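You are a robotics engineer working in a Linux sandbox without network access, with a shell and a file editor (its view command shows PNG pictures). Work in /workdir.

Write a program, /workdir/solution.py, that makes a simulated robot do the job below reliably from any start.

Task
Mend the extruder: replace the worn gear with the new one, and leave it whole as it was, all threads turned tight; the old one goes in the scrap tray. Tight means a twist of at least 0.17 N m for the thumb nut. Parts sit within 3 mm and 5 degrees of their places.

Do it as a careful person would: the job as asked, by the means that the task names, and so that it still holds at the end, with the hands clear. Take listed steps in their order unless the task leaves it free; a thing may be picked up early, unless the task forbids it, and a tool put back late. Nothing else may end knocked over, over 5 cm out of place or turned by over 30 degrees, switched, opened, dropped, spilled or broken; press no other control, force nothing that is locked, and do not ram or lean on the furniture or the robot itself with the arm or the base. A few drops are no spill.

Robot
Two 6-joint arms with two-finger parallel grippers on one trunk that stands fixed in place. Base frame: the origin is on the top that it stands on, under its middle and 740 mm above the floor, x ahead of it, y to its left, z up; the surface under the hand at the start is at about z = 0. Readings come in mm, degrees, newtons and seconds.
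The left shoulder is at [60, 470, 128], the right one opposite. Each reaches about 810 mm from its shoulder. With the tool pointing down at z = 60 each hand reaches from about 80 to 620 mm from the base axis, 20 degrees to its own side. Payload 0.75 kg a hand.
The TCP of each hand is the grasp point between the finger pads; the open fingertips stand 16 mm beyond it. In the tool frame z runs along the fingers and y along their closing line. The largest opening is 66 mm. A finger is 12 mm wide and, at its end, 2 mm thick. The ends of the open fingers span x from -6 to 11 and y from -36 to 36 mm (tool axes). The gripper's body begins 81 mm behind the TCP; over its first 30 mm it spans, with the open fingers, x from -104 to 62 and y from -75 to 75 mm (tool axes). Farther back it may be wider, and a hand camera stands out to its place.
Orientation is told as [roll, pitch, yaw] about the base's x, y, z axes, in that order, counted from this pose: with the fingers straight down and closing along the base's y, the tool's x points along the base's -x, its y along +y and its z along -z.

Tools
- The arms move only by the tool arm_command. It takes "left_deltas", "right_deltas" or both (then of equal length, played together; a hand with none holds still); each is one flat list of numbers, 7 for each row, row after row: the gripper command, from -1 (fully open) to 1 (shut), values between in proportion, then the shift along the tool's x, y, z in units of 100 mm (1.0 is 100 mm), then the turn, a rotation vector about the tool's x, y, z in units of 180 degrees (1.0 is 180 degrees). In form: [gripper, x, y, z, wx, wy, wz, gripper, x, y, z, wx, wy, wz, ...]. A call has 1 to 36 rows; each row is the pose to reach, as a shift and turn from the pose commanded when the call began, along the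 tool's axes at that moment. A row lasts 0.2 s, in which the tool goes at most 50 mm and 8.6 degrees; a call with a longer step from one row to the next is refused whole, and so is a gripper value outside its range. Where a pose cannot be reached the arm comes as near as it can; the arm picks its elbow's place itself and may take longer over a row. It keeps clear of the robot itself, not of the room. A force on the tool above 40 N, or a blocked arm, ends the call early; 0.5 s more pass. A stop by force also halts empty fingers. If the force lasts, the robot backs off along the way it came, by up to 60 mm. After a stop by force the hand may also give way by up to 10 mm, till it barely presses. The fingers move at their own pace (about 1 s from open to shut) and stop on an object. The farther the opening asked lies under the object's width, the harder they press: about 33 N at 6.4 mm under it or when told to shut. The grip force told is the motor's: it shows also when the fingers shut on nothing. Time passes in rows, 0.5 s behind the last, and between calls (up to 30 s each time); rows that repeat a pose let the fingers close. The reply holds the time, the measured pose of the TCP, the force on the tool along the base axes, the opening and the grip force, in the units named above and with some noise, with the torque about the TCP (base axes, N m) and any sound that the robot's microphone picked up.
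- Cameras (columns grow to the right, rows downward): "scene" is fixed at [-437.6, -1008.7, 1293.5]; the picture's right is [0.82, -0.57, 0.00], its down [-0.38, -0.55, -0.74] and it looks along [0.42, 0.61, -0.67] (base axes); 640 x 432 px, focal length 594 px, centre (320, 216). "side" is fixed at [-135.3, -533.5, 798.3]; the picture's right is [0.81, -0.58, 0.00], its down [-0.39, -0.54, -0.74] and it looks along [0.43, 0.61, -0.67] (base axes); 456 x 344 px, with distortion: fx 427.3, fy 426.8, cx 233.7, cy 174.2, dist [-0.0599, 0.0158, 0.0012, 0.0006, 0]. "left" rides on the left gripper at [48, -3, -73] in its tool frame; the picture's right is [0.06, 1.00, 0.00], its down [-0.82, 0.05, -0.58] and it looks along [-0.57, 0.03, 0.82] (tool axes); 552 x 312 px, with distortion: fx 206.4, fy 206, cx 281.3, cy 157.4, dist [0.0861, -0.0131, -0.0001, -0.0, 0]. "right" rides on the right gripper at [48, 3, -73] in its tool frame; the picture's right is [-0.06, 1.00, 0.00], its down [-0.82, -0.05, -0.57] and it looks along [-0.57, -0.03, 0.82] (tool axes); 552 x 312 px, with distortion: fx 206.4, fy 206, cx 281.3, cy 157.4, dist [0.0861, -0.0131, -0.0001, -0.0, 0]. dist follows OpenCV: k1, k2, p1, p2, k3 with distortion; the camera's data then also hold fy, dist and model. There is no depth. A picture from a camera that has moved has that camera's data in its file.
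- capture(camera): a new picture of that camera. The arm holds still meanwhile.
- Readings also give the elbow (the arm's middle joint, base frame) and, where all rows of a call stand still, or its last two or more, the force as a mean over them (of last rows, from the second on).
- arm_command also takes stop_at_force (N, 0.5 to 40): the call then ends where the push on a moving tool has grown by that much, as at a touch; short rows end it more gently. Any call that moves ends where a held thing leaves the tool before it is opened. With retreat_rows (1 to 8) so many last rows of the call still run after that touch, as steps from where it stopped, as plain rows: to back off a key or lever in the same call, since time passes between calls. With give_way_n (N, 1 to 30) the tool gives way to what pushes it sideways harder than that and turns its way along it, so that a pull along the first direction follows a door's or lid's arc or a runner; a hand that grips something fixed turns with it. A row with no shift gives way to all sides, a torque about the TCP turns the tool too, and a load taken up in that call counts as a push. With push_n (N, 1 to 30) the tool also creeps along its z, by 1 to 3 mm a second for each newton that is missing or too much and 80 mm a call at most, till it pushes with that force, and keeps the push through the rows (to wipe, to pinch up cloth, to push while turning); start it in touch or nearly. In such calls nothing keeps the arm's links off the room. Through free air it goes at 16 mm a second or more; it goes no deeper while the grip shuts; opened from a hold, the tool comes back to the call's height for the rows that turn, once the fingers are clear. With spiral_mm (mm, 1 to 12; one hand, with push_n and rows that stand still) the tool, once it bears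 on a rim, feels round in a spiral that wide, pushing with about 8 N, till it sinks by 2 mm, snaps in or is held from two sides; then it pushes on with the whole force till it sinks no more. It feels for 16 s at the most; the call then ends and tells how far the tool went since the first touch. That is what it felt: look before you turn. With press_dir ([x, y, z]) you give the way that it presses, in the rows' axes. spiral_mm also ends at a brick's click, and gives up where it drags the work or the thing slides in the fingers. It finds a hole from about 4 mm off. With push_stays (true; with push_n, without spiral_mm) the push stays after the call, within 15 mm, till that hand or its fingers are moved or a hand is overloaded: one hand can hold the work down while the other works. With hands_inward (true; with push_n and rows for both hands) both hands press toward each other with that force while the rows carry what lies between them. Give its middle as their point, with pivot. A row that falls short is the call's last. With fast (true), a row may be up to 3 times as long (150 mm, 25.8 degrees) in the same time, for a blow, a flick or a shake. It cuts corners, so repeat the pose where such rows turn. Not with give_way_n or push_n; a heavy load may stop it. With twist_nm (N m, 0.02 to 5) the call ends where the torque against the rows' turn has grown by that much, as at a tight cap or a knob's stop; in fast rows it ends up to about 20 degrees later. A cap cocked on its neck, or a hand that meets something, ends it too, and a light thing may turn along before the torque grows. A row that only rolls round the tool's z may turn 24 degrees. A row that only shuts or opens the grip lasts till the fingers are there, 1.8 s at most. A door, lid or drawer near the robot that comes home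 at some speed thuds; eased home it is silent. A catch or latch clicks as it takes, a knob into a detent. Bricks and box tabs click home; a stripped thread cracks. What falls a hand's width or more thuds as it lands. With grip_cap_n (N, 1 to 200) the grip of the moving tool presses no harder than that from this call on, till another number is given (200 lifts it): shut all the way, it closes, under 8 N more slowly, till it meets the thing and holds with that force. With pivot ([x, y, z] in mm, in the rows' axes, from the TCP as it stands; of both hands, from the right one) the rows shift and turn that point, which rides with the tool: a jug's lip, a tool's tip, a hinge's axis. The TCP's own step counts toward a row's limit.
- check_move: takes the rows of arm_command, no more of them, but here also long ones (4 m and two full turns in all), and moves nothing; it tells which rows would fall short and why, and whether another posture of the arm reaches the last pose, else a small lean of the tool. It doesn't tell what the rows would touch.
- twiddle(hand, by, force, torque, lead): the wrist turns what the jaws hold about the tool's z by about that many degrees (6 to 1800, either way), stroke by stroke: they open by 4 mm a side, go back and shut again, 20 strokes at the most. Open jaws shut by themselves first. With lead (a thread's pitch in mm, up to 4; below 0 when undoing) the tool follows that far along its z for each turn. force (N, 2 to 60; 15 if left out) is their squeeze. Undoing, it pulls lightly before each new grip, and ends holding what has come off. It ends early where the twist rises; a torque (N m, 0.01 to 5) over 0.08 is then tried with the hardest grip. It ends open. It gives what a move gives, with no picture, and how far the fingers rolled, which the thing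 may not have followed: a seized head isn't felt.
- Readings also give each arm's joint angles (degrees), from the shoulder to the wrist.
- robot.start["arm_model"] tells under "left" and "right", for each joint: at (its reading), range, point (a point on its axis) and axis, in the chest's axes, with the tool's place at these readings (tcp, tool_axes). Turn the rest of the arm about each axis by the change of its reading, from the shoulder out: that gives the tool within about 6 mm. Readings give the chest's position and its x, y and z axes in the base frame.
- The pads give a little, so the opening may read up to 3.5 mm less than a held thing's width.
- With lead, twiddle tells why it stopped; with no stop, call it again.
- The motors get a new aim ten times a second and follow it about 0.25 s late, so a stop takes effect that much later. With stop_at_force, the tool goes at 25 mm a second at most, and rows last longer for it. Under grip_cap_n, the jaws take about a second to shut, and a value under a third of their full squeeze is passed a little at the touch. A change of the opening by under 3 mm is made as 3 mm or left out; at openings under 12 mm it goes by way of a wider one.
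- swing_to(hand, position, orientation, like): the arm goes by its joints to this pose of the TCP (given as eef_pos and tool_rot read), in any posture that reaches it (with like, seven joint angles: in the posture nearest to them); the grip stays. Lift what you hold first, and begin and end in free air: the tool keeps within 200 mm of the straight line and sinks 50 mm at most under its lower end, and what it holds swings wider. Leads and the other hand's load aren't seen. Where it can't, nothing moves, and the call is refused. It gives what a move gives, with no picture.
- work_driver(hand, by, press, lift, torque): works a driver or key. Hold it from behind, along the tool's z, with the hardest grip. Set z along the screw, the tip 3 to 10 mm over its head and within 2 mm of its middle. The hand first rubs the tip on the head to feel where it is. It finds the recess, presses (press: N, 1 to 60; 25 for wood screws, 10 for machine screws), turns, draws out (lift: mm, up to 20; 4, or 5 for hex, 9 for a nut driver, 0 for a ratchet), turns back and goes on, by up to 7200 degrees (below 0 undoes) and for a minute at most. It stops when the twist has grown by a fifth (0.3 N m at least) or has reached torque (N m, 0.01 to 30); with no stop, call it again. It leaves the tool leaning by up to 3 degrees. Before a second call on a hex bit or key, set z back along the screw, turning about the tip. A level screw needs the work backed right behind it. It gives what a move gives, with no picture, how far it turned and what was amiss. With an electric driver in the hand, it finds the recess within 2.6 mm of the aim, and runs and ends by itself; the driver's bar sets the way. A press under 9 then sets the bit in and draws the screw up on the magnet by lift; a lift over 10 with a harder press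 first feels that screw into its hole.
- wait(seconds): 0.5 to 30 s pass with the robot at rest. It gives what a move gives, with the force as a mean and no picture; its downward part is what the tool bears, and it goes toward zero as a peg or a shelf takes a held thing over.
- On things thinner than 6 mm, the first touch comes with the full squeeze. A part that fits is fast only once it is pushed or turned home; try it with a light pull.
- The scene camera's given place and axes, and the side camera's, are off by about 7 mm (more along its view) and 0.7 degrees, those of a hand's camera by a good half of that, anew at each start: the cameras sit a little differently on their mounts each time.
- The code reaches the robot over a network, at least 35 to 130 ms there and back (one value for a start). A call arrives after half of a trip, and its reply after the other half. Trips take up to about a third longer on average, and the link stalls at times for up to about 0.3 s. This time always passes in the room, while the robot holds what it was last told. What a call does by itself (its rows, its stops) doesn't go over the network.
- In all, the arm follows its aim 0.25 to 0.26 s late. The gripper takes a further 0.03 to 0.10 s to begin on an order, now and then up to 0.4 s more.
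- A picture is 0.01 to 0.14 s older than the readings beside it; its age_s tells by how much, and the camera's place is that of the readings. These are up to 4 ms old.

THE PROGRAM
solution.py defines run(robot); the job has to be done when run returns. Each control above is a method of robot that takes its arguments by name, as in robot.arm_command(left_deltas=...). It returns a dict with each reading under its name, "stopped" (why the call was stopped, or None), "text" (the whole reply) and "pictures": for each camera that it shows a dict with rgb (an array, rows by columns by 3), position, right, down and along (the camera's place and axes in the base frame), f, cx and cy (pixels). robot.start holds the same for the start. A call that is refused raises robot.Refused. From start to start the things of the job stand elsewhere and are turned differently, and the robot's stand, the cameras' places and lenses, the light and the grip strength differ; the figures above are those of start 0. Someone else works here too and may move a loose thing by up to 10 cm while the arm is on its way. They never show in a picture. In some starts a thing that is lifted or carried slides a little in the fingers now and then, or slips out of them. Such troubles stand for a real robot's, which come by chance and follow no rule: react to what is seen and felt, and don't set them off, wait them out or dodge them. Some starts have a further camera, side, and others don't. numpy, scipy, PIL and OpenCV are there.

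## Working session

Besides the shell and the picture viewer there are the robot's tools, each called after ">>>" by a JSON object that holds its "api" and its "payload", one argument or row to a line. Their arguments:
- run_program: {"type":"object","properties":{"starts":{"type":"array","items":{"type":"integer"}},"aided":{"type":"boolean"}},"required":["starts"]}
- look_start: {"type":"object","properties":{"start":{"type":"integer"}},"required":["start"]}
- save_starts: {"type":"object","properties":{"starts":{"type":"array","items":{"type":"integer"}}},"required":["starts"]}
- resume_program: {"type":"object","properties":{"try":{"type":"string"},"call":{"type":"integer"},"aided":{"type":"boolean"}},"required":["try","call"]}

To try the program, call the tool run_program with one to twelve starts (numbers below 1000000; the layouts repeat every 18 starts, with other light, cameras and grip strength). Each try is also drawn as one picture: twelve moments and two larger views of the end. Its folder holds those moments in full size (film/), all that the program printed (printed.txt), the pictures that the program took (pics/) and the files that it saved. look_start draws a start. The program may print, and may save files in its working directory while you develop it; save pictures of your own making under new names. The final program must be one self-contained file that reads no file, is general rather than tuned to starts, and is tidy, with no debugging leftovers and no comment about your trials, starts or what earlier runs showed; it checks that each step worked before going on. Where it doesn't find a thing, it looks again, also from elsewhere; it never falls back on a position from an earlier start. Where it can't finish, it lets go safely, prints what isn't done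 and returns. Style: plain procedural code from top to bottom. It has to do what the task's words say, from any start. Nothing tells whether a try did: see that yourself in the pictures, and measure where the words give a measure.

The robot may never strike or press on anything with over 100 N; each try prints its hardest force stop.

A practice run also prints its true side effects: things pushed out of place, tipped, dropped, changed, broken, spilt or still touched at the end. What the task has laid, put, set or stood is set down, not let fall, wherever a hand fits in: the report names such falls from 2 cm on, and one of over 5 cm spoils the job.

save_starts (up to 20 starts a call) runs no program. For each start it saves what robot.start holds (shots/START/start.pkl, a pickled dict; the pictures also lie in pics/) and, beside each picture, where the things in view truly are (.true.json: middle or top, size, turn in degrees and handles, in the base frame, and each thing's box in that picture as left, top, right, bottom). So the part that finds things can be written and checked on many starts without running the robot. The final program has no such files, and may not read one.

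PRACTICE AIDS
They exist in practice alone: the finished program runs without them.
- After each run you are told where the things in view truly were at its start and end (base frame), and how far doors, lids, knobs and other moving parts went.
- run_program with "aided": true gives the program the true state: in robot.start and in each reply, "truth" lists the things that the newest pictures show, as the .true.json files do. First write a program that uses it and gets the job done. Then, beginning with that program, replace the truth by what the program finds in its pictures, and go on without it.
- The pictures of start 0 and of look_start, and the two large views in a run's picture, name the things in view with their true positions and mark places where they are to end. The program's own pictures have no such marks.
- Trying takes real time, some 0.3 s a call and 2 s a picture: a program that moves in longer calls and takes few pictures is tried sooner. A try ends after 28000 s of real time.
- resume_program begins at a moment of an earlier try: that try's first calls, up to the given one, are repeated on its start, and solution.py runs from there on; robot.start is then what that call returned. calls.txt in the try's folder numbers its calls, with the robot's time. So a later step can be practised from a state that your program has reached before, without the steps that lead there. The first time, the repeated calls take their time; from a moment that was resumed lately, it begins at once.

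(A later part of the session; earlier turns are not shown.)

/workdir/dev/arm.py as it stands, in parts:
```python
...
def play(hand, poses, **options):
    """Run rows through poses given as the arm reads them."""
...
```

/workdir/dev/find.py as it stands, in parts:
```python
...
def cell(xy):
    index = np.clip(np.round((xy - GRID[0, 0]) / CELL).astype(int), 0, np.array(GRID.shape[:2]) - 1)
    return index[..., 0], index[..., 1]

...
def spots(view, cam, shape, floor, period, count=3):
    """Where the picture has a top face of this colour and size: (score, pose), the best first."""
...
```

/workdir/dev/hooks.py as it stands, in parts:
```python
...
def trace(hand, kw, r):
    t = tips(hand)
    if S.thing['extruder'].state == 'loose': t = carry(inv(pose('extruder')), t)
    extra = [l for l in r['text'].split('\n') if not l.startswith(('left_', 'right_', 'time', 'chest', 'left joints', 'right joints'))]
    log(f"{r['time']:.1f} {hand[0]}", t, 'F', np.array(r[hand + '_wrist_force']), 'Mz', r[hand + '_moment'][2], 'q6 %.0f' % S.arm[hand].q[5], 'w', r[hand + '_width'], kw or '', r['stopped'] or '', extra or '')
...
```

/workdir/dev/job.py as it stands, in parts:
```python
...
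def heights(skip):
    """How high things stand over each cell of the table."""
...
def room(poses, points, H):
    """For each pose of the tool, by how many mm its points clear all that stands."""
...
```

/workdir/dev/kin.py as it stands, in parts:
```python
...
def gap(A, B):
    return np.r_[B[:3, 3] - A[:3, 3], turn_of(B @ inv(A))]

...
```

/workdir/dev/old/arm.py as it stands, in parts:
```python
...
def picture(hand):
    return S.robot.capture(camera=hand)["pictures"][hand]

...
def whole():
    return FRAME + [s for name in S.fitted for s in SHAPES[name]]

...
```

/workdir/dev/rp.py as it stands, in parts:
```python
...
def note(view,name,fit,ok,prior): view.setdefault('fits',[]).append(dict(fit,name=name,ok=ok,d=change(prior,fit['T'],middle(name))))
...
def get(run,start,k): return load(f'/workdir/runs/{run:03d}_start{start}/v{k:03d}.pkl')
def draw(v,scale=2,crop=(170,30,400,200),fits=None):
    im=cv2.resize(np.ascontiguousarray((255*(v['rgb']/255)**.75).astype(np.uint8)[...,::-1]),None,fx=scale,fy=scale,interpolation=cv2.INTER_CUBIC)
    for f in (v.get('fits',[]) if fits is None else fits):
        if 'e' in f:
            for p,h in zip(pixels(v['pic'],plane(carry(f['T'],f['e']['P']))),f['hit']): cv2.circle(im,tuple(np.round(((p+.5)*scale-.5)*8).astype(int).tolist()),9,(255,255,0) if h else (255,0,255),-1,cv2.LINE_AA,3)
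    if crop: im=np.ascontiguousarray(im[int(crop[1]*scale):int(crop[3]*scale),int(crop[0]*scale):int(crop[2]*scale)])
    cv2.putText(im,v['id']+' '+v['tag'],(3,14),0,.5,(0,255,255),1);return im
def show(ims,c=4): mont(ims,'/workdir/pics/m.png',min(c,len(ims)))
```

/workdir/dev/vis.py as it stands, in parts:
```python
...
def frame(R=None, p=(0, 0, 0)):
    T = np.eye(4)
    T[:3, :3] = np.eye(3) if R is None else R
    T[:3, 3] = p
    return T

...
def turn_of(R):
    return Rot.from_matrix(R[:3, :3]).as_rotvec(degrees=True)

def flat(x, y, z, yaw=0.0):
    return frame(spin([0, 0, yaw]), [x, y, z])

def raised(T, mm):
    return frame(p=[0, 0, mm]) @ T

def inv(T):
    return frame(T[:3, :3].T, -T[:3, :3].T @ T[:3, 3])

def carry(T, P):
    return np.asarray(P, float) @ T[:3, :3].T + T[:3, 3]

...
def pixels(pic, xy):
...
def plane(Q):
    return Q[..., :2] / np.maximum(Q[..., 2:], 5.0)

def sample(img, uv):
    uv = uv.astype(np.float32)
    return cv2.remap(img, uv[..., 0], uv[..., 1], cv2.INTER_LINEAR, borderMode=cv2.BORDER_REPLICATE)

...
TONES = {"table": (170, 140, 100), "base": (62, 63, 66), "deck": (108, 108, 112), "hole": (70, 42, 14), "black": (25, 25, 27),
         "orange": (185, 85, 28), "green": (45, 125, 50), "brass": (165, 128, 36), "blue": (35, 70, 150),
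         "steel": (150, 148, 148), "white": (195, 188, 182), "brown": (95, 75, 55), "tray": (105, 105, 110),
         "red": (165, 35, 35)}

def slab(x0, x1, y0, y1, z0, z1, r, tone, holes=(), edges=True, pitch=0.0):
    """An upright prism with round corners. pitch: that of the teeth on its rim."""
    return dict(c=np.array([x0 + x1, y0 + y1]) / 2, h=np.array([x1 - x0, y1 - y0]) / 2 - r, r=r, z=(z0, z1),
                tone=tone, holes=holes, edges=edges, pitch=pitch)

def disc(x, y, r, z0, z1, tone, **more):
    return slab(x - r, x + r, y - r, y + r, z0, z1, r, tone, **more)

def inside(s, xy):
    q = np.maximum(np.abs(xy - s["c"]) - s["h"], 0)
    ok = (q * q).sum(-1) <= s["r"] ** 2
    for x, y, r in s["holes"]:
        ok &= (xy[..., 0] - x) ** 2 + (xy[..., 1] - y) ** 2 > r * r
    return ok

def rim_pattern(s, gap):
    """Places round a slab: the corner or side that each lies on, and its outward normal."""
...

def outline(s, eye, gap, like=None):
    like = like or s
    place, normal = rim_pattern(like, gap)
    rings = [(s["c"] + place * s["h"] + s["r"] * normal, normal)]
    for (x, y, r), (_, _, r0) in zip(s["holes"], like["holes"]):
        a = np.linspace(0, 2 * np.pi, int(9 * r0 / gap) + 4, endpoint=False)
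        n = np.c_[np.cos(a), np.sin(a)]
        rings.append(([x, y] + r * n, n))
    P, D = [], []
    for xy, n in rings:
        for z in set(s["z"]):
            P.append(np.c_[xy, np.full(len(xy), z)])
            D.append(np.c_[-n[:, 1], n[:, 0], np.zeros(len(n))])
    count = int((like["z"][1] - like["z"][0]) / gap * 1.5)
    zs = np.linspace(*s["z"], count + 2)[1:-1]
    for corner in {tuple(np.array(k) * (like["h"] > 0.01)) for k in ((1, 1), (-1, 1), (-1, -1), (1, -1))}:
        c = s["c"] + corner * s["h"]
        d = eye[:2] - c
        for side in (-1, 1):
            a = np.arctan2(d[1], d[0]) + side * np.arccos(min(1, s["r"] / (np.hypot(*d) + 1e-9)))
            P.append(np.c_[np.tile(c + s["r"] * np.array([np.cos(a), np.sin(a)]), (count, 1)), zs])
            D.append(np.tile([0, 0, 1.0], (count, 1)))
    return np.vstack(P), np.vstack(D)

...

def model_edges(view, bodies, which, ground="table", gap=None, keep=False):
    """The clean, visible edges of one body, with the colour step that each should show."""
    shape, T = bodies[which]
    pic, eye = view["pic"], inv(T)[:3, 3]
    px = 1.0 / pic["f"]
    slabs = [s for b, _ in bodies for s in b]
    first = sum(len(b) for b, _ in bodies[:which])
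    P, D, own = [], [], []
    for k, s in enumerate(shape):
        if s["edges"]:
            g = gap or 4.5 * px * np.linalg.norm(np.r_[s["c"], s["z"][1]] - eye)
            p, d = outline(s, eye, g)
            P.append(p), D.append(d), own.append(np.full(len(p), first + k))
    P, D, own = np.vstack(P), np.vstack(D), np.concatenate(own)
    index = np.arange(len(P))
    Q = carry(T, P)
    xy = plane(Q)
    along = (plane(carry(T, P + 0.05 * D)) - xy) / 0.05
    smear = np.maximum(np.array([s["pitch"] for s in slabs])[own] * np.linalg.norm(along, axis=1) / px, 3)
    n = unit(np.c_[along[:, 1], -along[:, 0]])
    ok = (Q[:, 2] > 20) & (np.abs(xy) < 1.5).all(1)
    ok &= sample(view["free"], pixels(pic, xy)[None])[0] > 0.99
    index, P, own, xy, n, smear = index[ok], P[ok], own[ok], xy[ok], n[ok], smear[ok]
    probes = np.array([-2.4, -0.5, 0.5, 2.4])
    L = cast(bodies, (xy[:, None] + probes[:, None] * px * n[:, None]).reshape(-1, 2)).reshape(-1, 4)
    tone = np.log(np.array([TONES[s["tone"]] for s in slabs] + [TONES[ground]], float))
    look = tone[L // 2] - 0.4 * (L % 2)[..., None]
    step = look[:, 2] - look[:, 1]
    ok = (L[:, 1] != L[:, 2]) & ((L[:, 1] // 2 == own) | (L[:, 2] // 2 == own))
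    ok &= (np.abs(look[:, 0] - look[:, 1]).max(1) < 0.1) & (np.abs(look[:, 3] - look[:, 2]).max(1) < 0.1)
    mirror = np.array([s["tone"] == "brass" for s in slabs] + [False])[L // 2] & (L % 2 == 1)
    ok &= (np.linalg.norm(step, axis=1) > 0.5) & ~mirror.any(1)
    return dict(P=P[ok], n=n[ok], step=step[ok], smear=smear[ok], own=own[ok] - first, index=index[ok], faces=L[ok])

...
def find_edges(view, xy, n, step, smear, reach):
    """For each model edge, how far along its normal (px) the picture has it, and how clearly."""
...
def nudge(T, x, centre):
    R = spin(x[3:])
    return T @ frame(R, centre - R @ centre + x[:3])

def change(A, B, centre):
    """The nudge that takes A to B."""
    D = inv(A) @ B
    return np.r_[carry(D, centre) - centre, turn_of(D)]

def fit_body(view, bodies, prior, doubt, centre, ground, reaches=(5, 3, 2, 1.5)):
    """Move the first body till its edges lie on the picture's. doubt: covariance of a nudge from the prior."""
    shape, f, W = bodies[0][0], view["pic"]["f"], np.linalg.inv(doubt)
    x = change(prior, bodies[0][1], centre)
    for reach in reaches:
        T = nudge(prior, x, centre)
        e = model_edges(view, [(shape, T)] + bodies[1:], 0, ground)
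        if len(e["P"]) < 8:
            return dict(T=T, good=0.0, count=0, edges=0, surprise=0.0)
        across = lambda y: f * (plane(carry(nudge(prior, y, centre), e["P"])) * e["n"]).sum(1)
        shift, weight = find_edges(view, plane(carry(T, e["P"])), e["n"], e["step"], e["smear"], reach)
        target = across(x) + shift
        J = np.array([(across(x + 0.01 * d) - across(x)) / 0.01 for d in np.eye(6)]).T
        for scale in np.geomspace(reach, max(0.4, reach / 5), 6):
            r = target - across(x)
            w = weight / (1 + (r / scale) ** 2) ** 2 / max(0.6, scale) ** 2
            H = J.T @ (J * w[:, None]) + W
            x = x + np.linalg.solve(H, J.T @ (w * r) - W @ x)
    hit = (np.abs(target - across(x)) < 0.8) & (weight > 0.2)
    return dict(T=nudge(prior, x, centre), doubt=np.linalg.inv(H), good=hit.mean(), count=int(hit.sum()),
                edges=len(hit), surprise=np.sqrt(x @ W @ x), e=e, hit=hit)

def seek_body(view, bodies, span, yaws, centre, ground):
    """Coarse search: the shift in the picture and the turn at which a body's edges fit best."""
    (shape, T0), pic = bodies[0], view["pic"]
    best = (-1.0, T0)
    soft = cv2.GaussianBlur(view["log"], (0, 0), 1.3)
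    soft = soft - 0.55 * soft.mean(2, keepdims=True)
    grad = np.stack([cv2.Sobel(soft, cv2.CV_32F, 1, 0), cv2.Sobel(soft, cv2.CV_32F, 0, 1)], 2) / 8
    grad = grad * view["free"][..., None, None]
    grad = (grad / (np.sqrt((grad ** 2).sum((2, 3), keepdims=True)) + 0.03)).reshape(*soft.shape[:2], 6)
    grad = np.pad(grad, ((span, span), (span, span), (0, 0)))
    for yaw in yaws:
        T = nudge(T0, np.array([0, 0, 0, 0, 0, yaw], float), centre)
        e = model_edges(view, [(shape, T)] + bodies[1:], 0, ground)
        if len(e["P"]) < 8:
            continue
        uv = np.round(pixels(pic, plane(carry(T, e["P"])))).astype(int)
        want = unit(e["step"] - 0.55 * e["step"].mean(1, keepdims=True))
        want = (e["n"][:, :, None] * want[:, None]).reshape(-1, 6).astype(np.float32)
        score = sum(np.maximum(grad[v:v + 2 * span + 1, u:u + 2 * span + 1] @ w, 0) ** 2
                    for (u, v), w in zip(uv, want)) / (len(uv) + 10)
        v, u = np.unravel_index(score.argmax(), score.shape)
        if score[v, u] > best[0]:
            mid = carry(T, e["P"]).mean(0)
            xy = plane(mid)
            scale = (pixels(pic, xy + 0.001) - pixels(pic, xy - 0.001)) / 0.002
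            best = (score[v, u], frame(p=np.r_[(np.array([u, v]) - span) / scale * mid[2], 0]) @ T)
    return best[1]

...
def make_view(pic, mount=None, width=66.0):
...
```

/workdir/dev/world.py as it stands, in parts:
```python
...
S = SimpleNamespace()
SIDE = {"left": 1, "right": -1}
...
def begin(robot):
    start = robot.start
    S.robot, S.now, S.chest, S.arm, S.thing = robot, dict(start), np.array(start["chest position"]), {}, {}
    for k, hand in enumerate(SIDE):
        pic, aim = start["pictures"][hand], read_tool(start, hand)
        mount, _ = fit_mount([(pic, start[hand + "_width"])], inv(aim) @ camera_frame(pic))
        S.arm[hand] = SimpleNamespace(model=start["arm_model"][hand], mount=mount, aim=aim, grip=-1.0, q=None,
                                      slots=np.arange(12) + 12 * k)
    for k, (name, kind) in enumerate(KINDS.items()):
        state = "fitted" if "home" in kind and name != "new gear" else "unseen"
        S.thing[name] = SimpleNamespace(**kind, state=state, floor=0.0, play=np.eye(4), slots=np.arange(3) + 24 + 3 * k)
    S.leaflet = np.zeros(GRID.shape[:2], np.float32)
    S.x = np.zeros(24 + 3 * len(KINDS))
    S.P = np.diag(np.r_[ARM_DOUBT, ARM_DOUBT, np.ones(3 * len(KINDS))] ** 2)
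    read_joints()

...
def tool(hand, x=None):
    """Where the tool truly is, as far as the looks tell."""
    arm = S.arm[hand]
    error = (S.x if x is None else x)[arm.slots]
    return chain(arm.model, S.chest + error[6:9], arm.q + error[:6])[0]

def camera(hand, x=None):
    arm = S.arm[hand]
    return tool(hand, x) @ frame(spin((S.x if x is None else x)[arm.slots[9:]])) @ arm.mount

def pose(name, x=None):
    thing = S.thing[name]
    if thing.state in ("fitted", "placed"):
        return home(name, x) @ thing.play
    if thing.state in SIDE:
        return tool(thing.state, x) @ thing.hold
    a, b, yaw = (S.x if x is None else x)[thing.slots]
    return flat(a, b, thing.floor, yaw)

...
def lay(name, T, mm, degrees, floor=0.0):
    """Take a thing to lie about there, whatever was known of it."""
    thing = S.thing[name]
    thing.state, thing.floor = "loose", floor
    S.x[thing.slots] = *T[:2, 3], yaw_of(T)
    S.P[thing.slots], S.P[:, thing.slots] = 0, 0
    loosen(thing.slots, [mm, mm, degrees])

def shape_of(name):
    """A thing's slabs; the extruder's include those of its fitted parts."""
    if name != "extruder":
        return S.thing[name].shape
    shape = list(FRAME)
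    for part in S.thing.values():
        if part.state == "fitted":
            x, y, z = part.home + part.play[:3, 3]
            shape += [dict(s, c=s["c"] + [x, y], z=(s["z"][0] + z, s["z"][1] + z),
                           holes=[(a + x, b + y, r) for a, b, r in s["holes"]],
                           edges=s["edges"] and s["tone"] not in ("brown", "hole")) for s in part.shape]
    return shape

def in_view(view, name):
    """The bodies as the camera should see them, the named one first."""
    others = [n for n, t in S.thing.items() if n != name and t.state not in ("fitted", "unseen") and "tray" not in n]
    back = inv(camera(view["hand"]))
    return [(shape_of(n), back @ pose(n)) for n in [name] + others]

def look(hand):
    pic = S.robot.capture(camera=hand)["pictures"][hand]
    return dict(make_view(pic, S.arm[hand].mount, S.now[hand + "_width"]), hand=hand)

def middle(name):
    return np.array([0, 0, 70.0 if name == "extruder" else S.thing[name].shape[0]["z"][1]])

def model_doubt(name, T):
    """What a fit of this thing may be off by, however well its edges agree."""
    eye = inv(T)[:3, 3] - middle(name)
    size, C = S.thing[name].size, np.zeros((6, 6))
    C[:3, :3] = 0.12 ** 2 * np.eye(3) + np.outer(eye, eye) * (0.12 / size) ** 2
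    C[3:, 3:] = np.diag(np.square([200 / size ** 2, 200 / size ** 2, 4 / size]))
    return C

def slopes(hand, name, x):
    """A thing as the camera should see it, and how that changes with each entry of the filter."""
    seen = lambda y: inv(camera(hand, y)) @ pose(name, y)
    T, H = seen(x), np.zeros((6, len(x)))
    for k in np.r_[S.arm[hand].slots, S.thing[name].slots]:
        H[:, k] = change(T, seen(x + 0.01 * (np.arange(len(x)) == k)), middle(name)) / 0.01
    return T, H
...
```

```bash
cd /workdir; grep -B24 "== put_on_nutB" runs/019_start3/log.txt | cut -c1-140; grep -B14 "felt" runs/019_start2/log.txt | tail -62 | cut -c1-140
```

```text
891.2 l [40.9 18.2 91.7] F [ 0.7 -1.2  0.3] Mz 0.0 q6 -133 w 36.2   
894.5 l [41.3 17.8 91.6] F [ 0.2  0.8 -0.4] Mz -0.01 q6 135 w 36.2   
895.7 l [41.3 17.8 91.6] F [ 0.  -0.1  0. ] Mz -0.02 q6 136 w 22.2   
899.0 l [41.3 18.2 91.1] F [ 2.7 -4.9  2.2] Mz 0.04 q6 -134 w 22.2 {'twist_nm': 0.15}  
900.9 l [41.3 18.2 91.1] F [ 1.  -1.7  2.3] Mz 0.01 q6 -134 w 36.2   
904.1 l [41.7 17.3 91.1] F [ 2.1 -4.   1.6] Mz 0.0 q6 135 w 36.2   
905.4 l [41.8 17.4 91. ] F [ 1.8 -2.   1.5] Mz -0.02 q6 136 w 22.2   
908.5 l [41.3 20.6 90.7] F [ 1.6 -0.9  2. ] Mz -0.25 q6 -85 w 22.2 {'twist_nm': 0.15} stopped in row 12 (left hand): the torque grew by the 
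909.5 l [41.3 20.6 90.7] F [-0.3  2.  -0.7] Mz -0.05 q6 -83 w 36.2   
912.2 l [41.1 19.7 90.9] F [ 1.7 -1.4  0.9] Mz 0.05 q6 136 w 36.2   
913.4 l [41.1 17.1 90.8] F [-1.2  5.1 -0.7] Mz -0.04 q6 137 w 36.2   
914.7 l [42.2 15.3 90.9] F [ 1.  -2.7 -0.2] Mz -0.06 q6 137 w 36.2   
915.8 l [42.9 15.3 90.8] F [ 3.9 -5.9  3.4] Mz 0.04 q6 137 w 22.2   
916.6 l [43.1 14.7 91. ] F [-0.9  3.   0. ] Mz 0.18 q6 134 w 22.1   
918.7 l [43.2 14.  91. ] F [ 0.9 -5.5  0.1] Mz 0.23 q6 130 w 21.9   
920.8 l [43.6 13.3 90.9] F [-1.1 -1.4 -0.4] Mz 0.3 q6 127 w 21.9   
922.9 l [43.3 11.5 91. ] F [-0.5  0.1 -0.4] Mz -0.05 q6 120 w 20.6   
925.2 l [43.  10.6 91. ] F [-0.3 -2.9 -1.2] Mz -0.02 q6 117 w 19.8   
927.3 l [42.7  9.6 90.8] F [-0.1 -3.1  1.5] Mz 0.08 q6 113 w 19.4   
   felt [0.19, 0.25, 0.27, -0.08, -0.04, 0.07] stroke 8
930.5 l [42.6  9.5 90.8] F [ 0.3  0.5 -0.1] Mz -0.01 q6 113 w 65.8   
932.5 l [ 41.6   8.8 122. ] F [ 0.9 -1.8 -6. ] Mz -0.01 q6 115 w 65.8   
  v93 extruder ok good 0.96 n 195 sur 2.1 d [-0.6  1.8  0.2  0.1  0.   0.9]
  v93 nut B ok good 0.91 n 29 sur 0.4 d [ 0.1 -0.1  0.4  0.3  0.2 -0. ]
== put_on_nutB 932.5
728.9 l [-70.8   5.6  90.2] F [-2.2  4.  -0.4] Mz 0.35 q6 125 w 22.2   
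   felt [0.23, 0.22, 0.29] stroke 9
--
859.9 l [44.3 15.4 89.2] F [-1.6  0.9 -0.9] Mz -0.04 q6 134 w 36.3   
861.0 l [44.6 13.4 88.4] F [ 3.8 -6.2  3.7] Mz -0.03 q6 134 w 22.6   
862.0 l [44.8 13.1 88.5] F [ 2.2 -1.8  0.4] Mz -0.1 q6 128 w 22.2 {'twist_nm': 0.15} stopped in row 2 (left hand): the torque grew by the am
862.9 l [44.7 13.6 88.2] F [ 5.6 -7.2  2.8] Mz 0.0 q6 129 w 36.3   
863.6 l [44.6 13.2 86.9] F [ 6.3 -9.1  2.3] Mz 0.02 q6 136 w 36.3   
864.8 l [41.5 15.3 88.6] F [-3.9  4.9 -5.2] Mz 0.05 q6 136 w 36.3   
866.0 l [42.1 16.  91.5] F [ 1.4 -1.5 -1.7] Mz 0.0 q6 136 w 36.3   
866.9 l [42.2 14.3 91.5] F [ 1.5 -4.5 -1.1] Mz -0.05 q6 136 w 22.6   
867.7 l [42.2 14.5 91.5] F [ 6.5 -8.8  2.5] Mz 0.16 q6 133 w 22.6   
869.6 l [42.2 14.5 91.6] F [-7.   7.2 -0.7] Mz 0.21 q6 129 w 22.6   
871.4 l [42.2 14.7 91.6] F [-7.6  7.6 -0.8] Mz 0.28 q6 125 w 22.6   
873.3 l [42.4 14.8 91.6] F [ 0.  -0.6  1.1] Mz 0.21 q6 121 w 22.6   
875.2 l [42.3 14.9 91.6] F [-6.9  8.4 -1. ] Mz 0.14 q6 117 w 22.2   
877.1 l [42.2 15.  91.8] F [-7.  9. -1.] Mz 0.29 q6 113 w 22.2   
   felt [0.12, 0.2, 0.2, 0.1, 0.15, 0.22] stroke 9
--
881.1 l [43.  14.  92.9] F [ 1.  -1.9 -0.7] Mz -0.07 q6 134 w 22.6   
882.0 l [43.3 13.9 92.9] F [-4.   5.7  0.6] Mz -0.04 q6 130 w 22.6 {'twist_nm': 0.15} stopped in row 2 (left hand): the torque grew by the a
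883.0 l [43.6 14.8 92.9] F [ 6.1 -6.8  2.4] Mz -0.01 q6 132 w 35.5   
883.7 l [43.1 14.1 92.9] F [-1.9  3.8 -1.5] Mz 0.01 q6 136 w 35.5   
884.9 l [43.4 14.4 91.9] F [-3.4  3.9 -0.6] Mz 0.01 q6 136 w 35.5   
886.0 l [41.4 15.2 90.1] F [-8.2 12.2 -3.4] Mz 0.03 q6 136 w 35.5   
887.2 l [42.3 15.9 91.6] F [-8.1  9.5 -2.6] Mz 0.02 q6 136 w 35.5   
888.3 l [42.5 14.  91.4] F [-1.3 -0.3  1.8] Mz -0.03 q6 135 w 22.6   
889.1 l [42.6 14.1 91.4] F [ 5.7 -9.   8.6] Mz 0.17 q6 132 w 22.6   
891.0 l [42.6 14.2 91.4] F [ 0.5 -3.7  3. ] Mz 0.2 q6 129 w 22.6   
892.9 l [42.7 14.3 91.3] F [ 0.6 -2.2  2.8] Mz 0.22 q6 125 w 22.6   
894.8 l [42.6 14.3 91.3] F [-8.   9.2 -0.5] Mz 0.14 q6 120 w 22.6   
896.7 l [43.4 14.5 91.4] F [  6.7 -10.3   8.1] Mz 0.18 q6 116 w 22.2   
898.6 l [43.7 14.2 91.4] F [-0.4 -1.1  1.6] Mz 0.21 q6 113 w 22.2   
   felt [0.15, 0.16, 0.15, 0.11, 0.15, 0.15] stroke 10
--
903.5 l [39.5 15.1 90.6] F [-1.3  3.4 -0.3] Mz -0.11 q6 130 w 22.6 {'twist_nm': 0.15} stopped in row 2 (left hand): the torque grew by the a
904.5 l [39.8 15.5 90.6] F [ 2.4 -3.8  1.6] Mz -0.02 q6 131 w 35.5   
905.2 l [39.6 15.2 90.5] F [-2.1  2.2 -2.7] Mz -0.02 q6 136 w 35.5   
906.4 l [42.9 16.1 92.6] F [-0.2  0.4  1. ] Mz -0.01 q6 136 w 35.5   
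907.5 l [43.  16.1 91.6] F [ 0.5 -0.9  1.9] Mz 0.02 q6 135 w 35.5   
908.7 l [41.3 15.  89.2] F [ 3.4 -5.   2.1] Mz -0.04 q6 136 w 35.5   
909.8 l [42.2 16.2 90.6] F [-0.1 -1.8 -0.1] Mz -0.04 q6 136 w 35.5   
910.8 l [42.5 14.2 90.9] F [-3.8  2.7 -0.2] Mz -0.01 q6 136 w 22.6   
911.5 l [42.7 14.3 90.9] F [ 3.1 -5.1  4.3] Mz 0.15 q6 133 w 22.6   
913.4 l [42.6 14.3 90.9] F [ 0.9 -4.1  3.4] Mz 0.19 q6 129 w 22.6   
915.4 l [43.  14.2 90.9] F [ 0.7 -1.5  1.5] Mz 0.22 q6 125 w 22.6   
917.5 l [43.1 14.3 90.9] F [-2.   0.6 -0.2] Mz 0.16 q6 121 w 22.6   
919.4 l [42.9 14.4 90.9] F [-3.7  3.6 -0.1] Mz 0.17 q6 116 w 22.2   
921.3 l [42.7 14.5 90.9] F [-10.5  12.4  -0.2] Mz 0.25 q6 113 w 22.2   
   felt [0.13, 0.13, 0.14, 0.13, 0.11, 0.21] stroke 11
923.4 l [43.7 16.  91. ] F [ 0.7 -1.8  0. ] Mz 0.01 q6 112 w 36.3   
924.3 l [43.3 16.4 91. ] F [ 0.1  0.5 -0.8] Mz -0.01 q6 134 w 36.3   
925.5 l [43.8 13.8 90.5] F [ 3.  -5.5  2.3] Mz -0.04 q6 134 w 22.6   
926.5 l [43.8 13.8 90.4] F [-2.2  2.9  0.2] Mz -0.16 q6 129 w 22.6 {'twist_nm': 0.15} stopped in row 2 (left hand): the torque grew by the a
927.4 l [44.  14.3 90.4] F [ 5.7 -7.2  2.8] Mz -0.01 q6 130 w 36.3   
928.2 l [43.3 13.7 90.9] F [-2.5  3.  -0.6] Mz -0.03 q6 136 w 36.3   
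929.3 l [42.3 16.3 91.6] F [-5.2  6.5 -2.3] Mz 0.0 q6 136 w 36.3   
930.3 l [42.5 14.1 91.6] F [-4.5  6.8 -0.7] Mz -0.06 q6 136 w 22.2   
931.0 l [42.5 14.2 91.6] F [-10.8  12.4   0.3] Mz 0.22 q6 133 w 22.2   
933.1 l [42.9 14.2 91.6] F [-2.6  0.6  1.5] Mz 0.33 q6 130 w 22.2   
935.0 l [43.  14.2 91.6] F [-3.5  0.9 -0.1] Mz 0.46 q6 127 w 22.6   
   felt [0.17, 0.26, 0.3] stroke 12
```

```bash
cd /workdir; grep -B22 "== scrap_worngear" runs/019_start15/log.txt | cut -c1-140; grep rough runs/019_start*/log.txt | grep -v extruder | cut -c1-110; grep -h "tray" runs/019_start*/log.txt | grep " v" | cut -c1-100
```

```text
401.0 r [ 8.  -0.4 65.2] F [ 1.4  2.4 -4.9] Mz 0.0 q6 -35 w 29.7   
402.2 r [ 7.2  0.1 66.5] F [ 0.4  0.6 -4.7] Mz 0.01 q6 -35 w 29.7   
403.3 r [ 7.1  0.2 66.9] F [ 1.   2.1 -3.7] Mz 0.0 q6 -35 w 29.7   
404.5 r [ 6.6  0.2 67.4] F [ 7.4 13.6  0.4] Mz 0.06 q6 -34 w 12.8   
407.7 r [  6.2   1.7 100.3] F [-3.6 -5.4 -4.6] Mz -0.04 q6 -34 w 12.8   
   lifted 32.963588748854576 of 23.5
409.2 r [  5.4   2.5 123.5] F [ -8.  -15.4  -4.2] Mz 0.01 q6 -33 w 12.8   
  v43 worn gear ok good 0.68 n 40 sur 1.1 d [-1.4  0.2  0.2  0.   0.  -0. ]
410.3 r [  6.6   1.9 136.4] F [-11.1 -16.9  -6.1] Mz -0.07 q6 -33 w 12.8   
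413.5 r [335.5  75.7 169. ] F [11.7  4.7  0.6] Mz -0.04 q6 23 w 12.8   
414.5 r [335.6  75.5 169. ] F [11.4  4.1  0.3] Mz 0.0 q6 23 w 12.8   
  v44 scrap tray ok good 0.69 n 31 sur 2.8 d [29.9 17.9 -3.1  0.2  0.2  1.9]
415.8 r [303.1  65.9 136. ] F [ 0.8 -0.6  3.3] Mz 0.07 q6 27 w 12.8   
417.6 r [300.2  67.3  52.5] F [1.4 0.5 3.4] Mz 0.0 q6 27 w 12.8   
  v45 worn gear ok good 0.51 n 41 sur 0.4 d [-0.1 -0.1 -0.2 -0.   0.3 -0. ]
419.0 r [300.2  66.5  33.6] F [ 0.3 -0.4  3.7] Mz 0.04 q6 27 w 12.8   
420.2 r [301.3  65.5  20.9] F [ 1.1 -0.2  3.2] Mz -0.01 q6 27 w 12.8   
421.8 r [300.7  66.2  11.9] F [-0.5  0.2 -1. ] Mz 0.0 q6 27 w 12.8 {'stop_at_force': 3} stopped in row 5 (right hand): the force on the tool
   down [ 405.7 -272.4    2.5]
422.8 r [301.3  63.9  11.9] F [-1.6 -1.5 -1.8] Mz -0.07 q6 27 w 29.7   
425.0 r [303.2  59.4  59.4] F [ 2.4  1.5 -5.8] Mz -0.01 q6 28 w 29.7   
  v46 worn gear NO good 0.05 n 3 sur 0.2 d [ 0.4  0.4 -0.   0.  -0.  -0. ]
== scrap_worngear 425.0
runs/019_start0/log.txt:   rough scrap tray 0.9941619473133668 [ 412.5 -215. ] 82.5 2
runs/019_start0/log.txt:   rough spares tray 0.7265937587357173 [305.  377.5] 67.5 1
runs/019_start1/log.txt:   rough scrap tray 0.9903773776132301 [ 290. -125.] 15.000000000000002 1
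runs/019_start1/log.txt:   rough spares tray 0.723266424373595 [335.  497.5] 67.5 1
runs/019_start11/log.txt:   rough scrap tray 0.9985917608365824 [ 287.5 -235. ] 22.5 3
runs/019_start11/log.txt:   rough spares tray 0.5405337829469637 [260.  312.5] 15.000000000000002 0
runs/019_start14/log.txt:   rough scrap tray 0.9403272409991911 [ 420.  -302.5] 37.5 1
runs/019_start14/log.txt:   rough spares tray 0.7447789972584653 [327.5 267.5] 7.499999999999999 1
runs/019_start15/log.txt:   rough scrap tray 0.9758359742650953 [ 415. -305.] 75.0 3
runs/019_start15/log.txt:   rough spares tray 0.7134435400055128 [330.  377.5] 52.50000000000001 0
runs/019_start17/log.txt:   rough scrap tray 0.9629659096587682 [ 282.5 -172.5] 59.99999999999999 0
runs/019_start17/log.txt:   rough spares tray 0.7604083412025984 [380. 390.] 59.99999999999999 1
runs/019_start2/log.txt:   rough scrap tray 0.9782403906765049 [ 270. -190.] 37.5 2
runs/019_start2/log.txt:   rough spares tray 0.7397101827938989 [260. 415.] 67.5 3
runs/019_start3/log.txt:   rough scrap tray 0.9695355944310645 [ 245. -220.] 29.999999999999996 0
runs/019_start3/log.txt:   rough spares tray 0.7204100401519791 [390. 330.] 0.0 0
runs/019_start4/log.txt:   rough scrap tray 0.9216710226403617 [ 435.  -212.5] 22.5 1
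runs/019_start4/log.txt:   rough spares tray 0.6867887076096136 [275. 370.] 7.499999999999999 2
runs/019_start5/log.txt:   rough scrap tray 0.9907155259420463 [ 295. -220.] 15.000000000000002 0
runs/019_start5/log.txt:   rough spares tray 0.32040616463190974 [285. 395.] 7.499999999999999 3
runs/019_start7/log.txt:   rough scrap tray 0.9737578391616105 [ 167.5 -167.5] 15.000000000000002 3
runs/019_start7/log.txt:   rough spares tray 0.7671595313634011 [367.5 435. ] 59.99999999999999 0
  v51 scrap tray ok good 0.82 n 36 sur 0.4 d [-1.9  0.4 -0.4  0.1  0.  -1.4]
  v51 scrap tray ok good 0.96 n 52 sur 2.2 d [  7.  -10.5  -3.1   0.1  -0.1   0.3]
  v44 scrap tray ok good 0.93 n 53 sur 1.6 d [ 1.  -0.9 -2.3 -0.1  0.3  1.5]
  v42 scrap tray ok good 0.96 n 55 sur 1.1 d [ 7.9  4.9 -0.9  0.  -0.1 -4. ]
  v44 scrap tray ok good 0.69 n 31 sur 2.8 d [29.9 17.9 -3.1  0.2  0.2  1.9]
  v51 scrap tray ok good 1.00 n 54 sur 0.6 d [-7.7 -4.9 -0.3 -0.1 -0.   2.3]
  v51 scrap tray ok good 0.94 n 49 sur 0.8 d [ 2.5  5.3 -0.8  0.1 -0.1 -3.1]
  v51 scrap tray ok good 0.88 n 44 sur 2.2 d [ 8.9 12.9 -3.   0.1  0.  -6.1]
  v51 scrap tray ok good 0.98 n 48 sur 1.0 d [-9.  -3.3  0.4 -0.1 -0.2 -4.4]
  v51 scrap tray ok good 0.94 n 46 sur 1.9 d [-4.8  8.4 -2.7  0.1 -0.2  1.6]
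```

```bash
cd /workdir; cp -r dev dev_v2
python3 - <<'E'
import re
p='/workdir/dev/vis.py';s=open(p).read()
s=s.replace('def model_edges(view, bodies, which, ground="table", gap=None, keep=False):\n    """The clean, visible edges of one body, with the colour step that each should show."""\n    shape, T = bodies[which]',
 'def model_edges(view, bodies):\n    """The clean, visible edges of the first body, with the colour step that each should show."""\n    shape, T = bodies[0]')
s=s.replace('    first = sum(len(b) for b, _ in bodies[:which])\n','')
s=s.replace('''            g = gap or 4.5 * px * np.linalg.norm(np.r_[s["c"], s["z"][1]] - eye)
            p, d = outline(s, eye, g)
            P.append(p), D.append(d), own.append(np.full(len(p), first + k))''','''            p, d = outline(s, eye, 4.5 * px * np.linalg.norm(np.r_[s["c"], s["z"][1]] - eye))
            P.append(p), D.append(d), own.append(np.full(len(p), k))''')
s=s.replace('    index = np.arange(len(P))\n','')
s=s.replace('index, P, own, xy, n, smear = index[ok], P[ok], own[ok], xy[ok], n[ok], smear[ok]','P, own, xy, n, smear = P[ok], own[ok], xy[ok], n[ok], smear[ok]')
s=s.replace('[TONES[ground]]','[TONES["table"]]')
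s=s.replace(', own=own[ok] - first, index=index[ok], faces=L[ok])',')')
s=s.replace('centre, ground, reaches','centre, reaches').replace('bodies[1:], 0, ground)','bodies[1:])').replace('yaws, centre, ground)','yaws, centre)')
s=s.replace('def outline(s, eye, gap, like=None):\n    like = like or s\n    place, normal = rim_pattern(like, gap)','def outline(s, eye, gap):\n    """Points on the edges of a slab as seen from the eye, and the way that each edge runs."""\n    place, normal = rim_pattern(s, gap)')
s=s.replace('''    for (x, y, r), (_, _, r0) in zip(s["holes"], like["holes"]):
        a = np.linspace(0, 2 * np.pi, int(9 * r0 / gap) + 4, endpoint=False)''','''    for x, y, r in s["holes"]:
        a = np.linspace(0, 2 * np.pi, int(9 * r / gap) + 4, endpoint=False)''')
s=s.replace('like["z"]','s["z"]').replace('like["h"]','s["h"]')
s=s.replace('''    ok &= sample(view["free"], pixels(pic, xy)[None])[0] > 0.99
''','''    ok &= sample(view["free"], pixels(pic, xy)[None])[0] > 0.99
''')
open(p,'w').write(s)
E
grep -n "ground\|like" dev/vis.py
cat > dev/parts.py <<'E'
# ---------------------------------------------------------------- the things
# The extruder's frame: origin on the table under its middle, x along the base plate. A part's frame has the same
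# axes when the part is fitted, and its origin at the bottom of the part where the fingers take it.

STUD_A, STUD_B, SHAFT, PIN, POST = (-66.0, 0.0), (42.0, 16.0), (-25.0, 0.0), (6.8, 0.0), (42.0, -16.0)
FRAME = [slab(-89.7, 89.7, -51.8, 51.8, 0, 9.4, 0.01, "base"), slab(-79.9, 66.1, -28, 28, 48.7, 54.8, 0.01, "deck"),
         slab(-72, 60, -20, 20, 9.4, 48.7, 0.01, "base", edges=False), disc(*SHAFT, 7.25, 57.5, 65.5, "brass"),
         disc(*SHAFT, 3, 65.5, 101, "steel", edges=False), disc(*STUD_A, 9, 55, 80, "deck", edges=False),
         disc(*STUD_A, 2.5, 80, 97, "steel", edges=False), disc(*STUD_B, 2.5, 79, 97, "steel", edges=False),
         disc(*STUD_B, 4, 55, 79.1, "steel", edges=False), disc(*POST, 4, 55, 79.1, "steel", edges=False)]
TRAY_FLOOR = 4.0
GEAR = dict(size=20, period=0, home=(*PIN, 57.5), entry=19.5, deep=5, tip=9.5, width=12.5, opening=30, yaws=(0, 180))
NUT = dict(shape=[disc(0, 0, 11.5, 0, 12.9, "brass"), disc(0, 0, 3.2, 13, 13, "hole")], size=11, period=0,
           entry=11, deep=7.5, tip=1.5, width=22.5, opening=36, yaws=(90, 270))

# size: how far its edges spread; period: of its outline in yaw, 0 if round; home: its place in the extruder;
# entry: how high over that it meets its pins; deep: the height at which all of them are in; tip: the height of the
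# fingertips on it; width and opening: of the jaws; yaws: those of the tool that leave the fingers room.
KINDS = {
    "extruder": dict(shape=FRAME, size=50, period=360),
    "scrap tray": dict(shape=[slab(-80, 80, -80, 80, 16, 16, 12, "red")], size=25, period=90),
    "spares tray": dict(shape=[slab(-80, 80, -80, 80, 16, 16, 12, "tray")], size=25, period=90),
    "knob": dict(shape=[disc(0, 0, 13.65, 0, 17, "green")], size=13, period=0, home=(*SHAFT, 90.3), entry=10.7,
                 deep=9.5, tip=2, width=26.7, opening=39, yaws=(90, 270)),
    "nut A": dict(NUT, home=(*STUD_A, 86)),
    "nut B": dict(NUT, home=(*STUD_B, 86)),
    "cover": dict(shape=[slab(-66.05, 68.05, -26, 26, 0, 6, 8.3, "orange", [(18.8, 0, 13.8)])], size=35, period=360,
                  home=(-12, 0, 80), entry=21, deep=13, tip=0.3, width=51, opening=64, yaws=(0, 180)),
    "lever": dict(shape=[slab(-9, 9, -28.8, 47, 0, 11.9, 5.3, "blue"), slab(-21, -6, 15, 27, 9.9, 11.9, 0.01, "blue"),
                         disc(-18.3, 21, 8, 2.9, 9.5, "white")], size=16, period=360, home=(42, -21, 67.1),
                  entry=30, deep=8, tip=1.5, width=17, opening=34, yaws=(90, 270)),
    "worn gear": dict(GEAR, shape=[disc(0, 0, 22, 8, 8, "brown", pitch=4.5),
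                                   disc(0, 0, 6.7, 8, 21.7, "brown", edges=False), disc(0, 0, 2.9, 21.8, 21.8, "black")]),
    "new gear": dict(GEAR, shape=[disc(0, 0, 20.8, 8, 8, "white", pitch=4.5), disc(0, 0, 6.7, 8, 21.7, "brass"),
                                  disc(0, 0, 2.9, 21.8, 21.8, "hole")]),
}
E
python3 - <<'E'
p='/workdir/dev/world.py';s=open(p).read()
a=s.index('def shape_of(name):')
s=s[:a]+'''def shape_of(name):
    """A thing's slabs; the extruder's include those of its fitted parts."""
    if name != "extruder":
        return S.thing[name].shape
    shape = list(FRAME)
    for part in S.thing.values():
        if part.state == "fitted":
            x, y, z = part.home + part.play[:3, 3]
            shape += [dict(s, c=s["c"] + [x, y], z=(s["z"][0] + z, s["z"][1] + z),
                           holes=[(a + x, b + y, r) for a, b, r in s["holes"]],
                           edges=s["edges"] and s["tone"] not in ("brown", "hole", "black")) for s in part.shape]
    return shape

def in_view(view, name):
    """The bodies as the camera should see them, the named one first. Of other trays only the floors count."""
    back = inv(camera(view["hand"]))
    bodies = [(shape_of(name), back @ pose(name))]
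    for n, thing in S.thing.items():
        if n != name and thing.state not in ("fitted", "unseen", "lost"):
            floor = [dict(thing.shape[0], z=(TRAY_FLOOR - 1, TRAY_FLOOR - 1))]
            bodies.append((floor if "tray" in n else shape_of(n), back @ pose(n)))
    return bodies

def look(hand):
    pic = S.robot.capture(camera=hand)["pictures"][hand]
    return dict(make_view(pic, S.arm[hand].mount, S.now[hand + "_width"]), hand=hand)

def middle(name):
    return np.array([0, 0, 70.0 if name == "extruder" else S.thing[name].shape[0]["z"][1]])

def model_doubt(name, T):
    """What a fit of this thing may be off by, however well its edges agree."""
    eye = inv(T)[:3, 3] - middle(name)
    size, C = S.thing[name].size, np.zeros((6, 6))
    C[:3, :3] = 0.12 ** 2 * np.eye(3) + np.outer(eye, eye) * (0.12 / size) ** 2
    C[3:, 3:] = np.diag(np.square([200 / size ** 2, 200 / size ** 2, 4 / size]))
    return C

def slopes(hand, name, x):
    """A thing as the camera should see it, and how that changes with each entry of the filter."""
    seen = lambda y: inv(camera(hand, y)) @ pose(name, y)
    T, H = seen(x), np.zeros((6, len(x)))
    for k in np.r_[S.arm[hand].slots, S.thing[name].slots]:
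        H[:, k] = change(T, seen(x + 0.01 * (np.arange(len(x)) == k)), middle(name)) / 0.01
    return T, H

def merit(fit):
    return fit["good"] * fit["count"]

def best_fit(view, name, prior, doubt, starts):
    """Fit a thing from one start after another, till its edges agree well."""
    (shape, _), *others = in_view(view, name)
    best = None
    for T in starts:
        fit = fit_body(view, [(shape, T)] + others, prior, doubt, middle(name))
        best = fit if best is None or merit(fit) > merit(best) else best
        if best["good"] > 0.8 and best["count"] >= 12:
            break
    best["ok"] = best["good"] > (0.45 if name == "worn gear" else 0.55) and best["count"] >= 12 and best["surprise"] < 7
    note(view, name, best, best["ok"], prior)
    return best

def match(view, name):
    """Fit a thing that stands on the table to a picture, starting from where it should be."""
    centre = middle(name)
    T, H = slopes(view["hand"], name, S.x)
    C = H @ S.P @ H.T + model_doubt(name, T)
    blur = np.sqrt(np.trace(C[:3, :3])) * view["pic"]["f"] / np.linalg.norm(carry(T, centre))
    if blur <= 2:
        return best_fit(view, name, T, C, [T])
    (shape, _), *others = in_view(view, name)
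    turn = min(int(np.sqrt(C[5, 5]) * 0.8), 6) if S.thing[name].period else 0
    tilts = [(0, 0), (3, 0), (-3, 0), (0, 3), (0, -3)] if C[3, 3] + C[4, 4] > 2 and turn else [(0, 0)]
    starts = (seek_body(view, [(shape, nudge(T, np.r_[0, 0, 0, tilt, 0], centre))] + others,
                        int(min(2.5 * blur + 4, 50)), 3 * np.arange(-turn, turn + 1), centre) for tilt in tilts)
    return best_fit(view, name, T, C, starts)

def observe(view, name):
    """Learn from a picture of a thing. True if it is there, False if it plainly isn't, else None."""
    fit, x = match(view, name), S.x
    if not fit["ok"]:
        return False if fit["edges"] >= 20 and (fit["good"] < 0.35 or fit["surprise"] >= 7) else None
    for _ in range(2):
        T, H = slopes(view["hand"], name, x)
        noise = model_doubt(name, T)
        K = S.P @ H.T @ np.linalg.inv(H @ S.P @ H.T + noise)
        x = S.x + K @ (change(T, fit["T"], middle(name)) + H @ (x - S.x))
    keep = np.eye(len(x)) - K @ H
    S.x, S.P = x, keep @ S.P @ keep.T + K @ (noise + fit["doubt"]) @ K.T
    return True

def observe_held(view, name):
    """See how a part lies in the fingers, where it may have slid or swung. Tells whether it was seen."""
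    hand, part = view["hand"], S.thing[name]
    back = inv(camera(hand)) @ tool(hand)
    A = np.kron(np.eye(2), part.gripped[:3, :3])
    doubt = A.T @ np.diag(np.square([0.8, 0.3, 3.0, 0.4, 2.0, 0.6])) @ A
    starts = [back @ frame(p=[0, 0, slide]) @ part.hold for slide in (0, 4, 8, -4)]
    fit = best_fit(view, name, back @ part.gripped, doubt, starts)
    if fit["ok"]:
        part.hold = inv(back) @ fit["T"]
    log('   hold', part.hold[:3, 3] - part.gripped[:3, 3], turn_of(part.hold @ inv(part.gripped)))
    return fit["ok"]

def gauge(view, name, heights):
    """See how a part sits on its pins, at about one of these heights. Tells whether it was seen there."""
    part, T = S.thing[name], inv(camera(view["hand"])) @ home(name)
    tilt = 0.5 if "nut" in name else 2.5
    doubt = np.diag(np.square([0.6, 0.6, 2.0 + np.ptp(heights), tilt, tilt, 1.0]))
    part.state = "perched"
    fit = best_fit(view, name, T @ flat(0, 0, np.mean(heights)), doubt, [T @ flat(0, 0, z) for z in heights])
    if fit["ok"]:
        part.play = inv(T) @ fit["T"]
    log('   play', part.play[:3, 3], turn_of(part.play))
    return fit["ok"]

def tray_under(T):
    """The tray in which this place lies, if any."""
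    for name in ("scrap tray", "spares tray"):
        if S.thing[name].state == "loose" and np.abs(carry(inv(pose(name)), T[:3, 3])[:2]).max() < 78:
            return name

def guesses(view, cam, name):
    """Poses of a thing that the colours in a picture suggest, with their scores."""
    thing = S.thing[name]
    if name == "extruder":
        cover = S.thing["cover"]
        if cover.state != "fitted":
            return spots(view, cam, FRAME[:1], 0, 180)
        return [(score, T @ inv(flat(*cover.home))) for score, T in spots(view, cam, cover.shape, 80, 180)]
    if "tray" in name:
        return spots(view, cam, thing.shape, 0, thing.period)
    found, others = [], [n for n, t in S.thing.items() if n != name and t.state == "loose" and "tray" not in n]
    for score, T in spots(view, cam, thing.shape, 0, thing.period, 6):
        if all(np.linalg.norm(gap(T, pose(n))[:2]) > 15 for n in others) and S.leaflet[cell(T[:2, 3])] < 20:
            found.append((score + 0.3, raised(T, TRAY_FLOOR)) if tray_under(T) else (score, T))
    return sorted(found, key=lambda item: -item[0])

def search(view, name):
    """Look for a thing in the whole of a hand's picture."""
    thing = S.thing[name]
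    before, best, place = (S.x.copy(), S.P.copy(), thing.state, thing.floor), 0, None
    for score, T in guesses(view, camera(view["hand"]), name)[:3]:
        for turn in (0, 180) if thing.period == 360 else (0,):
            if score > 0.2:
                lay(name, T @ flat(0, 0, 0, turn), 8, 5, T[2, 3])
                fit = match(view, name)
                if fit["ok"] and merit(fit) > best and (fit["good"] > 0.7 or name == "worn gear"):
                    best, place = merit(fit), pose(name)
    S.x, S.P, thing.state, thing.floor = before
    if best:
        lay(name, place, 8, 5, place[2, 3])
    return bool(best and observe(view, name))
'''
s=s.replace('if thing.state in ("fitted", "placed"):','if thing.state in ("fitted", "perched"):')
s=s.replace('''    for k, (name, kind) in enumerate(KINDS.items()):''','''    for k, (name, kind) in enumerate(KINDS.items()):''')
open(p,'w').write(s)
p='/workdir/dev/vis.py';s=open(p).read()
s=s.replace('reaches=(5, 3, 2, 1.5)','reaches=(7, 4, 3, 2, 1.5)')
open(p,'w').write(s)
E
cat > dev/t19.py <<'E'
from rp import *
import re,itertools
def log(*a): pass
import rp; rp.log=log
cases=[]
for s in (0,1,2,3,5,7,11,14,15,17):
    L=open(f'/workdir/runs/019_start{s}/log.txt').read()
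    cases+=[(s,int(k)) for k in re.findall(r'v(\d+) worn gear ',L)]
for label,shape in [('r22 top',[disc(0,0,22,8,8,'brown',pitch=4.5)]),('r21 top',[disc(0,0,21,8,8,'brown',pitch=4.5)]),('r22.5 z4',[disc(0,0,22.5,4,4,'brown',pitch=9)]),('r22 z4 18',[disc(0,0,22,4,4,'brown',pitch=18)]),('r22.7 z4 13',[disc(0,0,22.7,4,4,'brown',pitch=13)])]:
    KINDS['worn gear']['shape']=shape+[disc(0, 0, 6.7, 8, 21.7, "brown", edges=False), disc(0, 0, 2.9, 21.8, 21.8, "black")]
    g=[];ims=[]
    for s,k in cases:
        v=get(19,s,k);p=S.thing['worn gear']
        if p.state in SIDE:
            p.gripped=p.hold.copy();observe_held(v,'worn gear')
        else: match(v,'worn gear')
        f=v['fits'][-1];g.append((f['good'],f['count'],p.state in SIDE,p.floor))
    g=np.array(g,float);print(label,'held',np.percentile(g[g[:,2]>0,0],[0,10,50]),'table',np.percentile(g[(g[:,2]==0)&(g[:,3]==0),0],[0,10,50]),'tray',np.percentile(g[(g[:,2]==0)&(g[:,3]>0),0],[0,10,50]))
E
cd dev; python3 t19.py
```

```text
r22 top held [0.46 0.52 0.65] table [0.24 0.36 0.51] tray [0.45 0.46 0.54]
r21 top held [0.3  0.33 0.6 ] table [0.11 0.22 0.35] tray [0.52 0.6  0.86]
r22.5 z4 held [0.53 0.61 0.73] table [0.3  0.36 0.49] tray [0.49 0.52 0.55]
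r22 z4 18 held [0.47 0.52 0.59] table [0.2  0.26 0.44] tray [0.54 0.55 0.64]
r22.7 z4 13 held [0.44 0.5  0.66] table [0.33 0.37 0.61] tray [0.49 0.53 0.62]
```

```bash
cd /workdir; python3 - <<'E'
p='/workdir/dev/vis.py';s=open(p).read()
s=s.replace('''def slab(x0, x1, y0, y1, z0, z1, r, tone, holes=(), edges=True, pitch=0.0):
    """An upright prism with round corners. pitch: that of the teeth on its rim."""''','''def slab(x0, x1, y0, y1, z0, z1, r, tone, holes=(), edges=True, pitch=0.0, rough=1.0):
    """An upright prism with round corners. pitch: that of the teeth on its rim; rough: how ragged that is."""''')
s=s.replace('edges=edges, pitch=pitch)','edges=edges, pitch=pitch, rough=rough)')
s=s.replace('smear=smear[ok])','smear=smear[ok], rough=np.array([s["rough"] for s in slabs])[own[ok]])')
s=s.replace('''        shift, weight = find_edges(view, plane(carry(T, e["P"])), e["n"], e["step"], e["smear"], reach)
''','''        shift, weight = find_edges(view, plane(carry(T, e["P"])), e["n"], e["step"], e["smear"],
                                   max(reach, e["rough"].max()))
''')
s=s.replace('w = weight / (1 + (r / scale) ** 2) ** 2 / max(0.6, scale) ** 2','w = weight / (1 + (r / scale / e["rough"]) ** 2) ** 2 / (max(0.6, scale) * e["rough"]) ** 2')
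s=s.replace('hit = (np.abs(target - across(x)) < 0.8) & (weight > 0.2)','hit = (np.abs(target - across(x)) < 0.8 * e["rough"]) & (weight > 0.2)')
open(p,'w').write(s)
p='/workdir/dev/t19.py';s=open(p).read()
import re
s=re.sub(r"for label,shape in .*\n","for label,shape in [(f'{r} {z} {pi} {ro}',[disc(0,0,r,z,z,'brown',pitch=pi,rough=ro)]) for r,z,pi,ro in ((22.5,4,9,3),(22.5,5,9,4),(22.5,6,4.5,4),(22,6,4.5,4))]:\n",s)
s+='''
show([draw(v,2,(180,20,380,190),v['fits'][-1:]) for v in keep[::4]][:16])
'''
s=s.replace("g=[];ims=[]","g=[];keep=[]").replace("f=v['fits'][-1];","keep.append(v);f=v['fits'][-1];")
open(p,'w').write(s)
E
cd dev; python3 t19.py
```

```text
22.5 4 9 3 held [0.63 0.72 0.81] table [0.41 0.6  0.84] tray [0.72 0.73 0.78]
22.5 5 9 4 held [0.71 0.76 0.82] table [0.65 0.73 0.95] tray [0.73 0.75 0.81]
22.5 6 4.5 4 held [0.65 0.72 0.81] table [0.63 0.69 0.95] tray [0.74 0.77 0.8 ]
22 6 4.5 4 held [0.61 0.71 0.8 ] table [0.6  0.66 0.84] tray [0.72 0.72 0.79]
```

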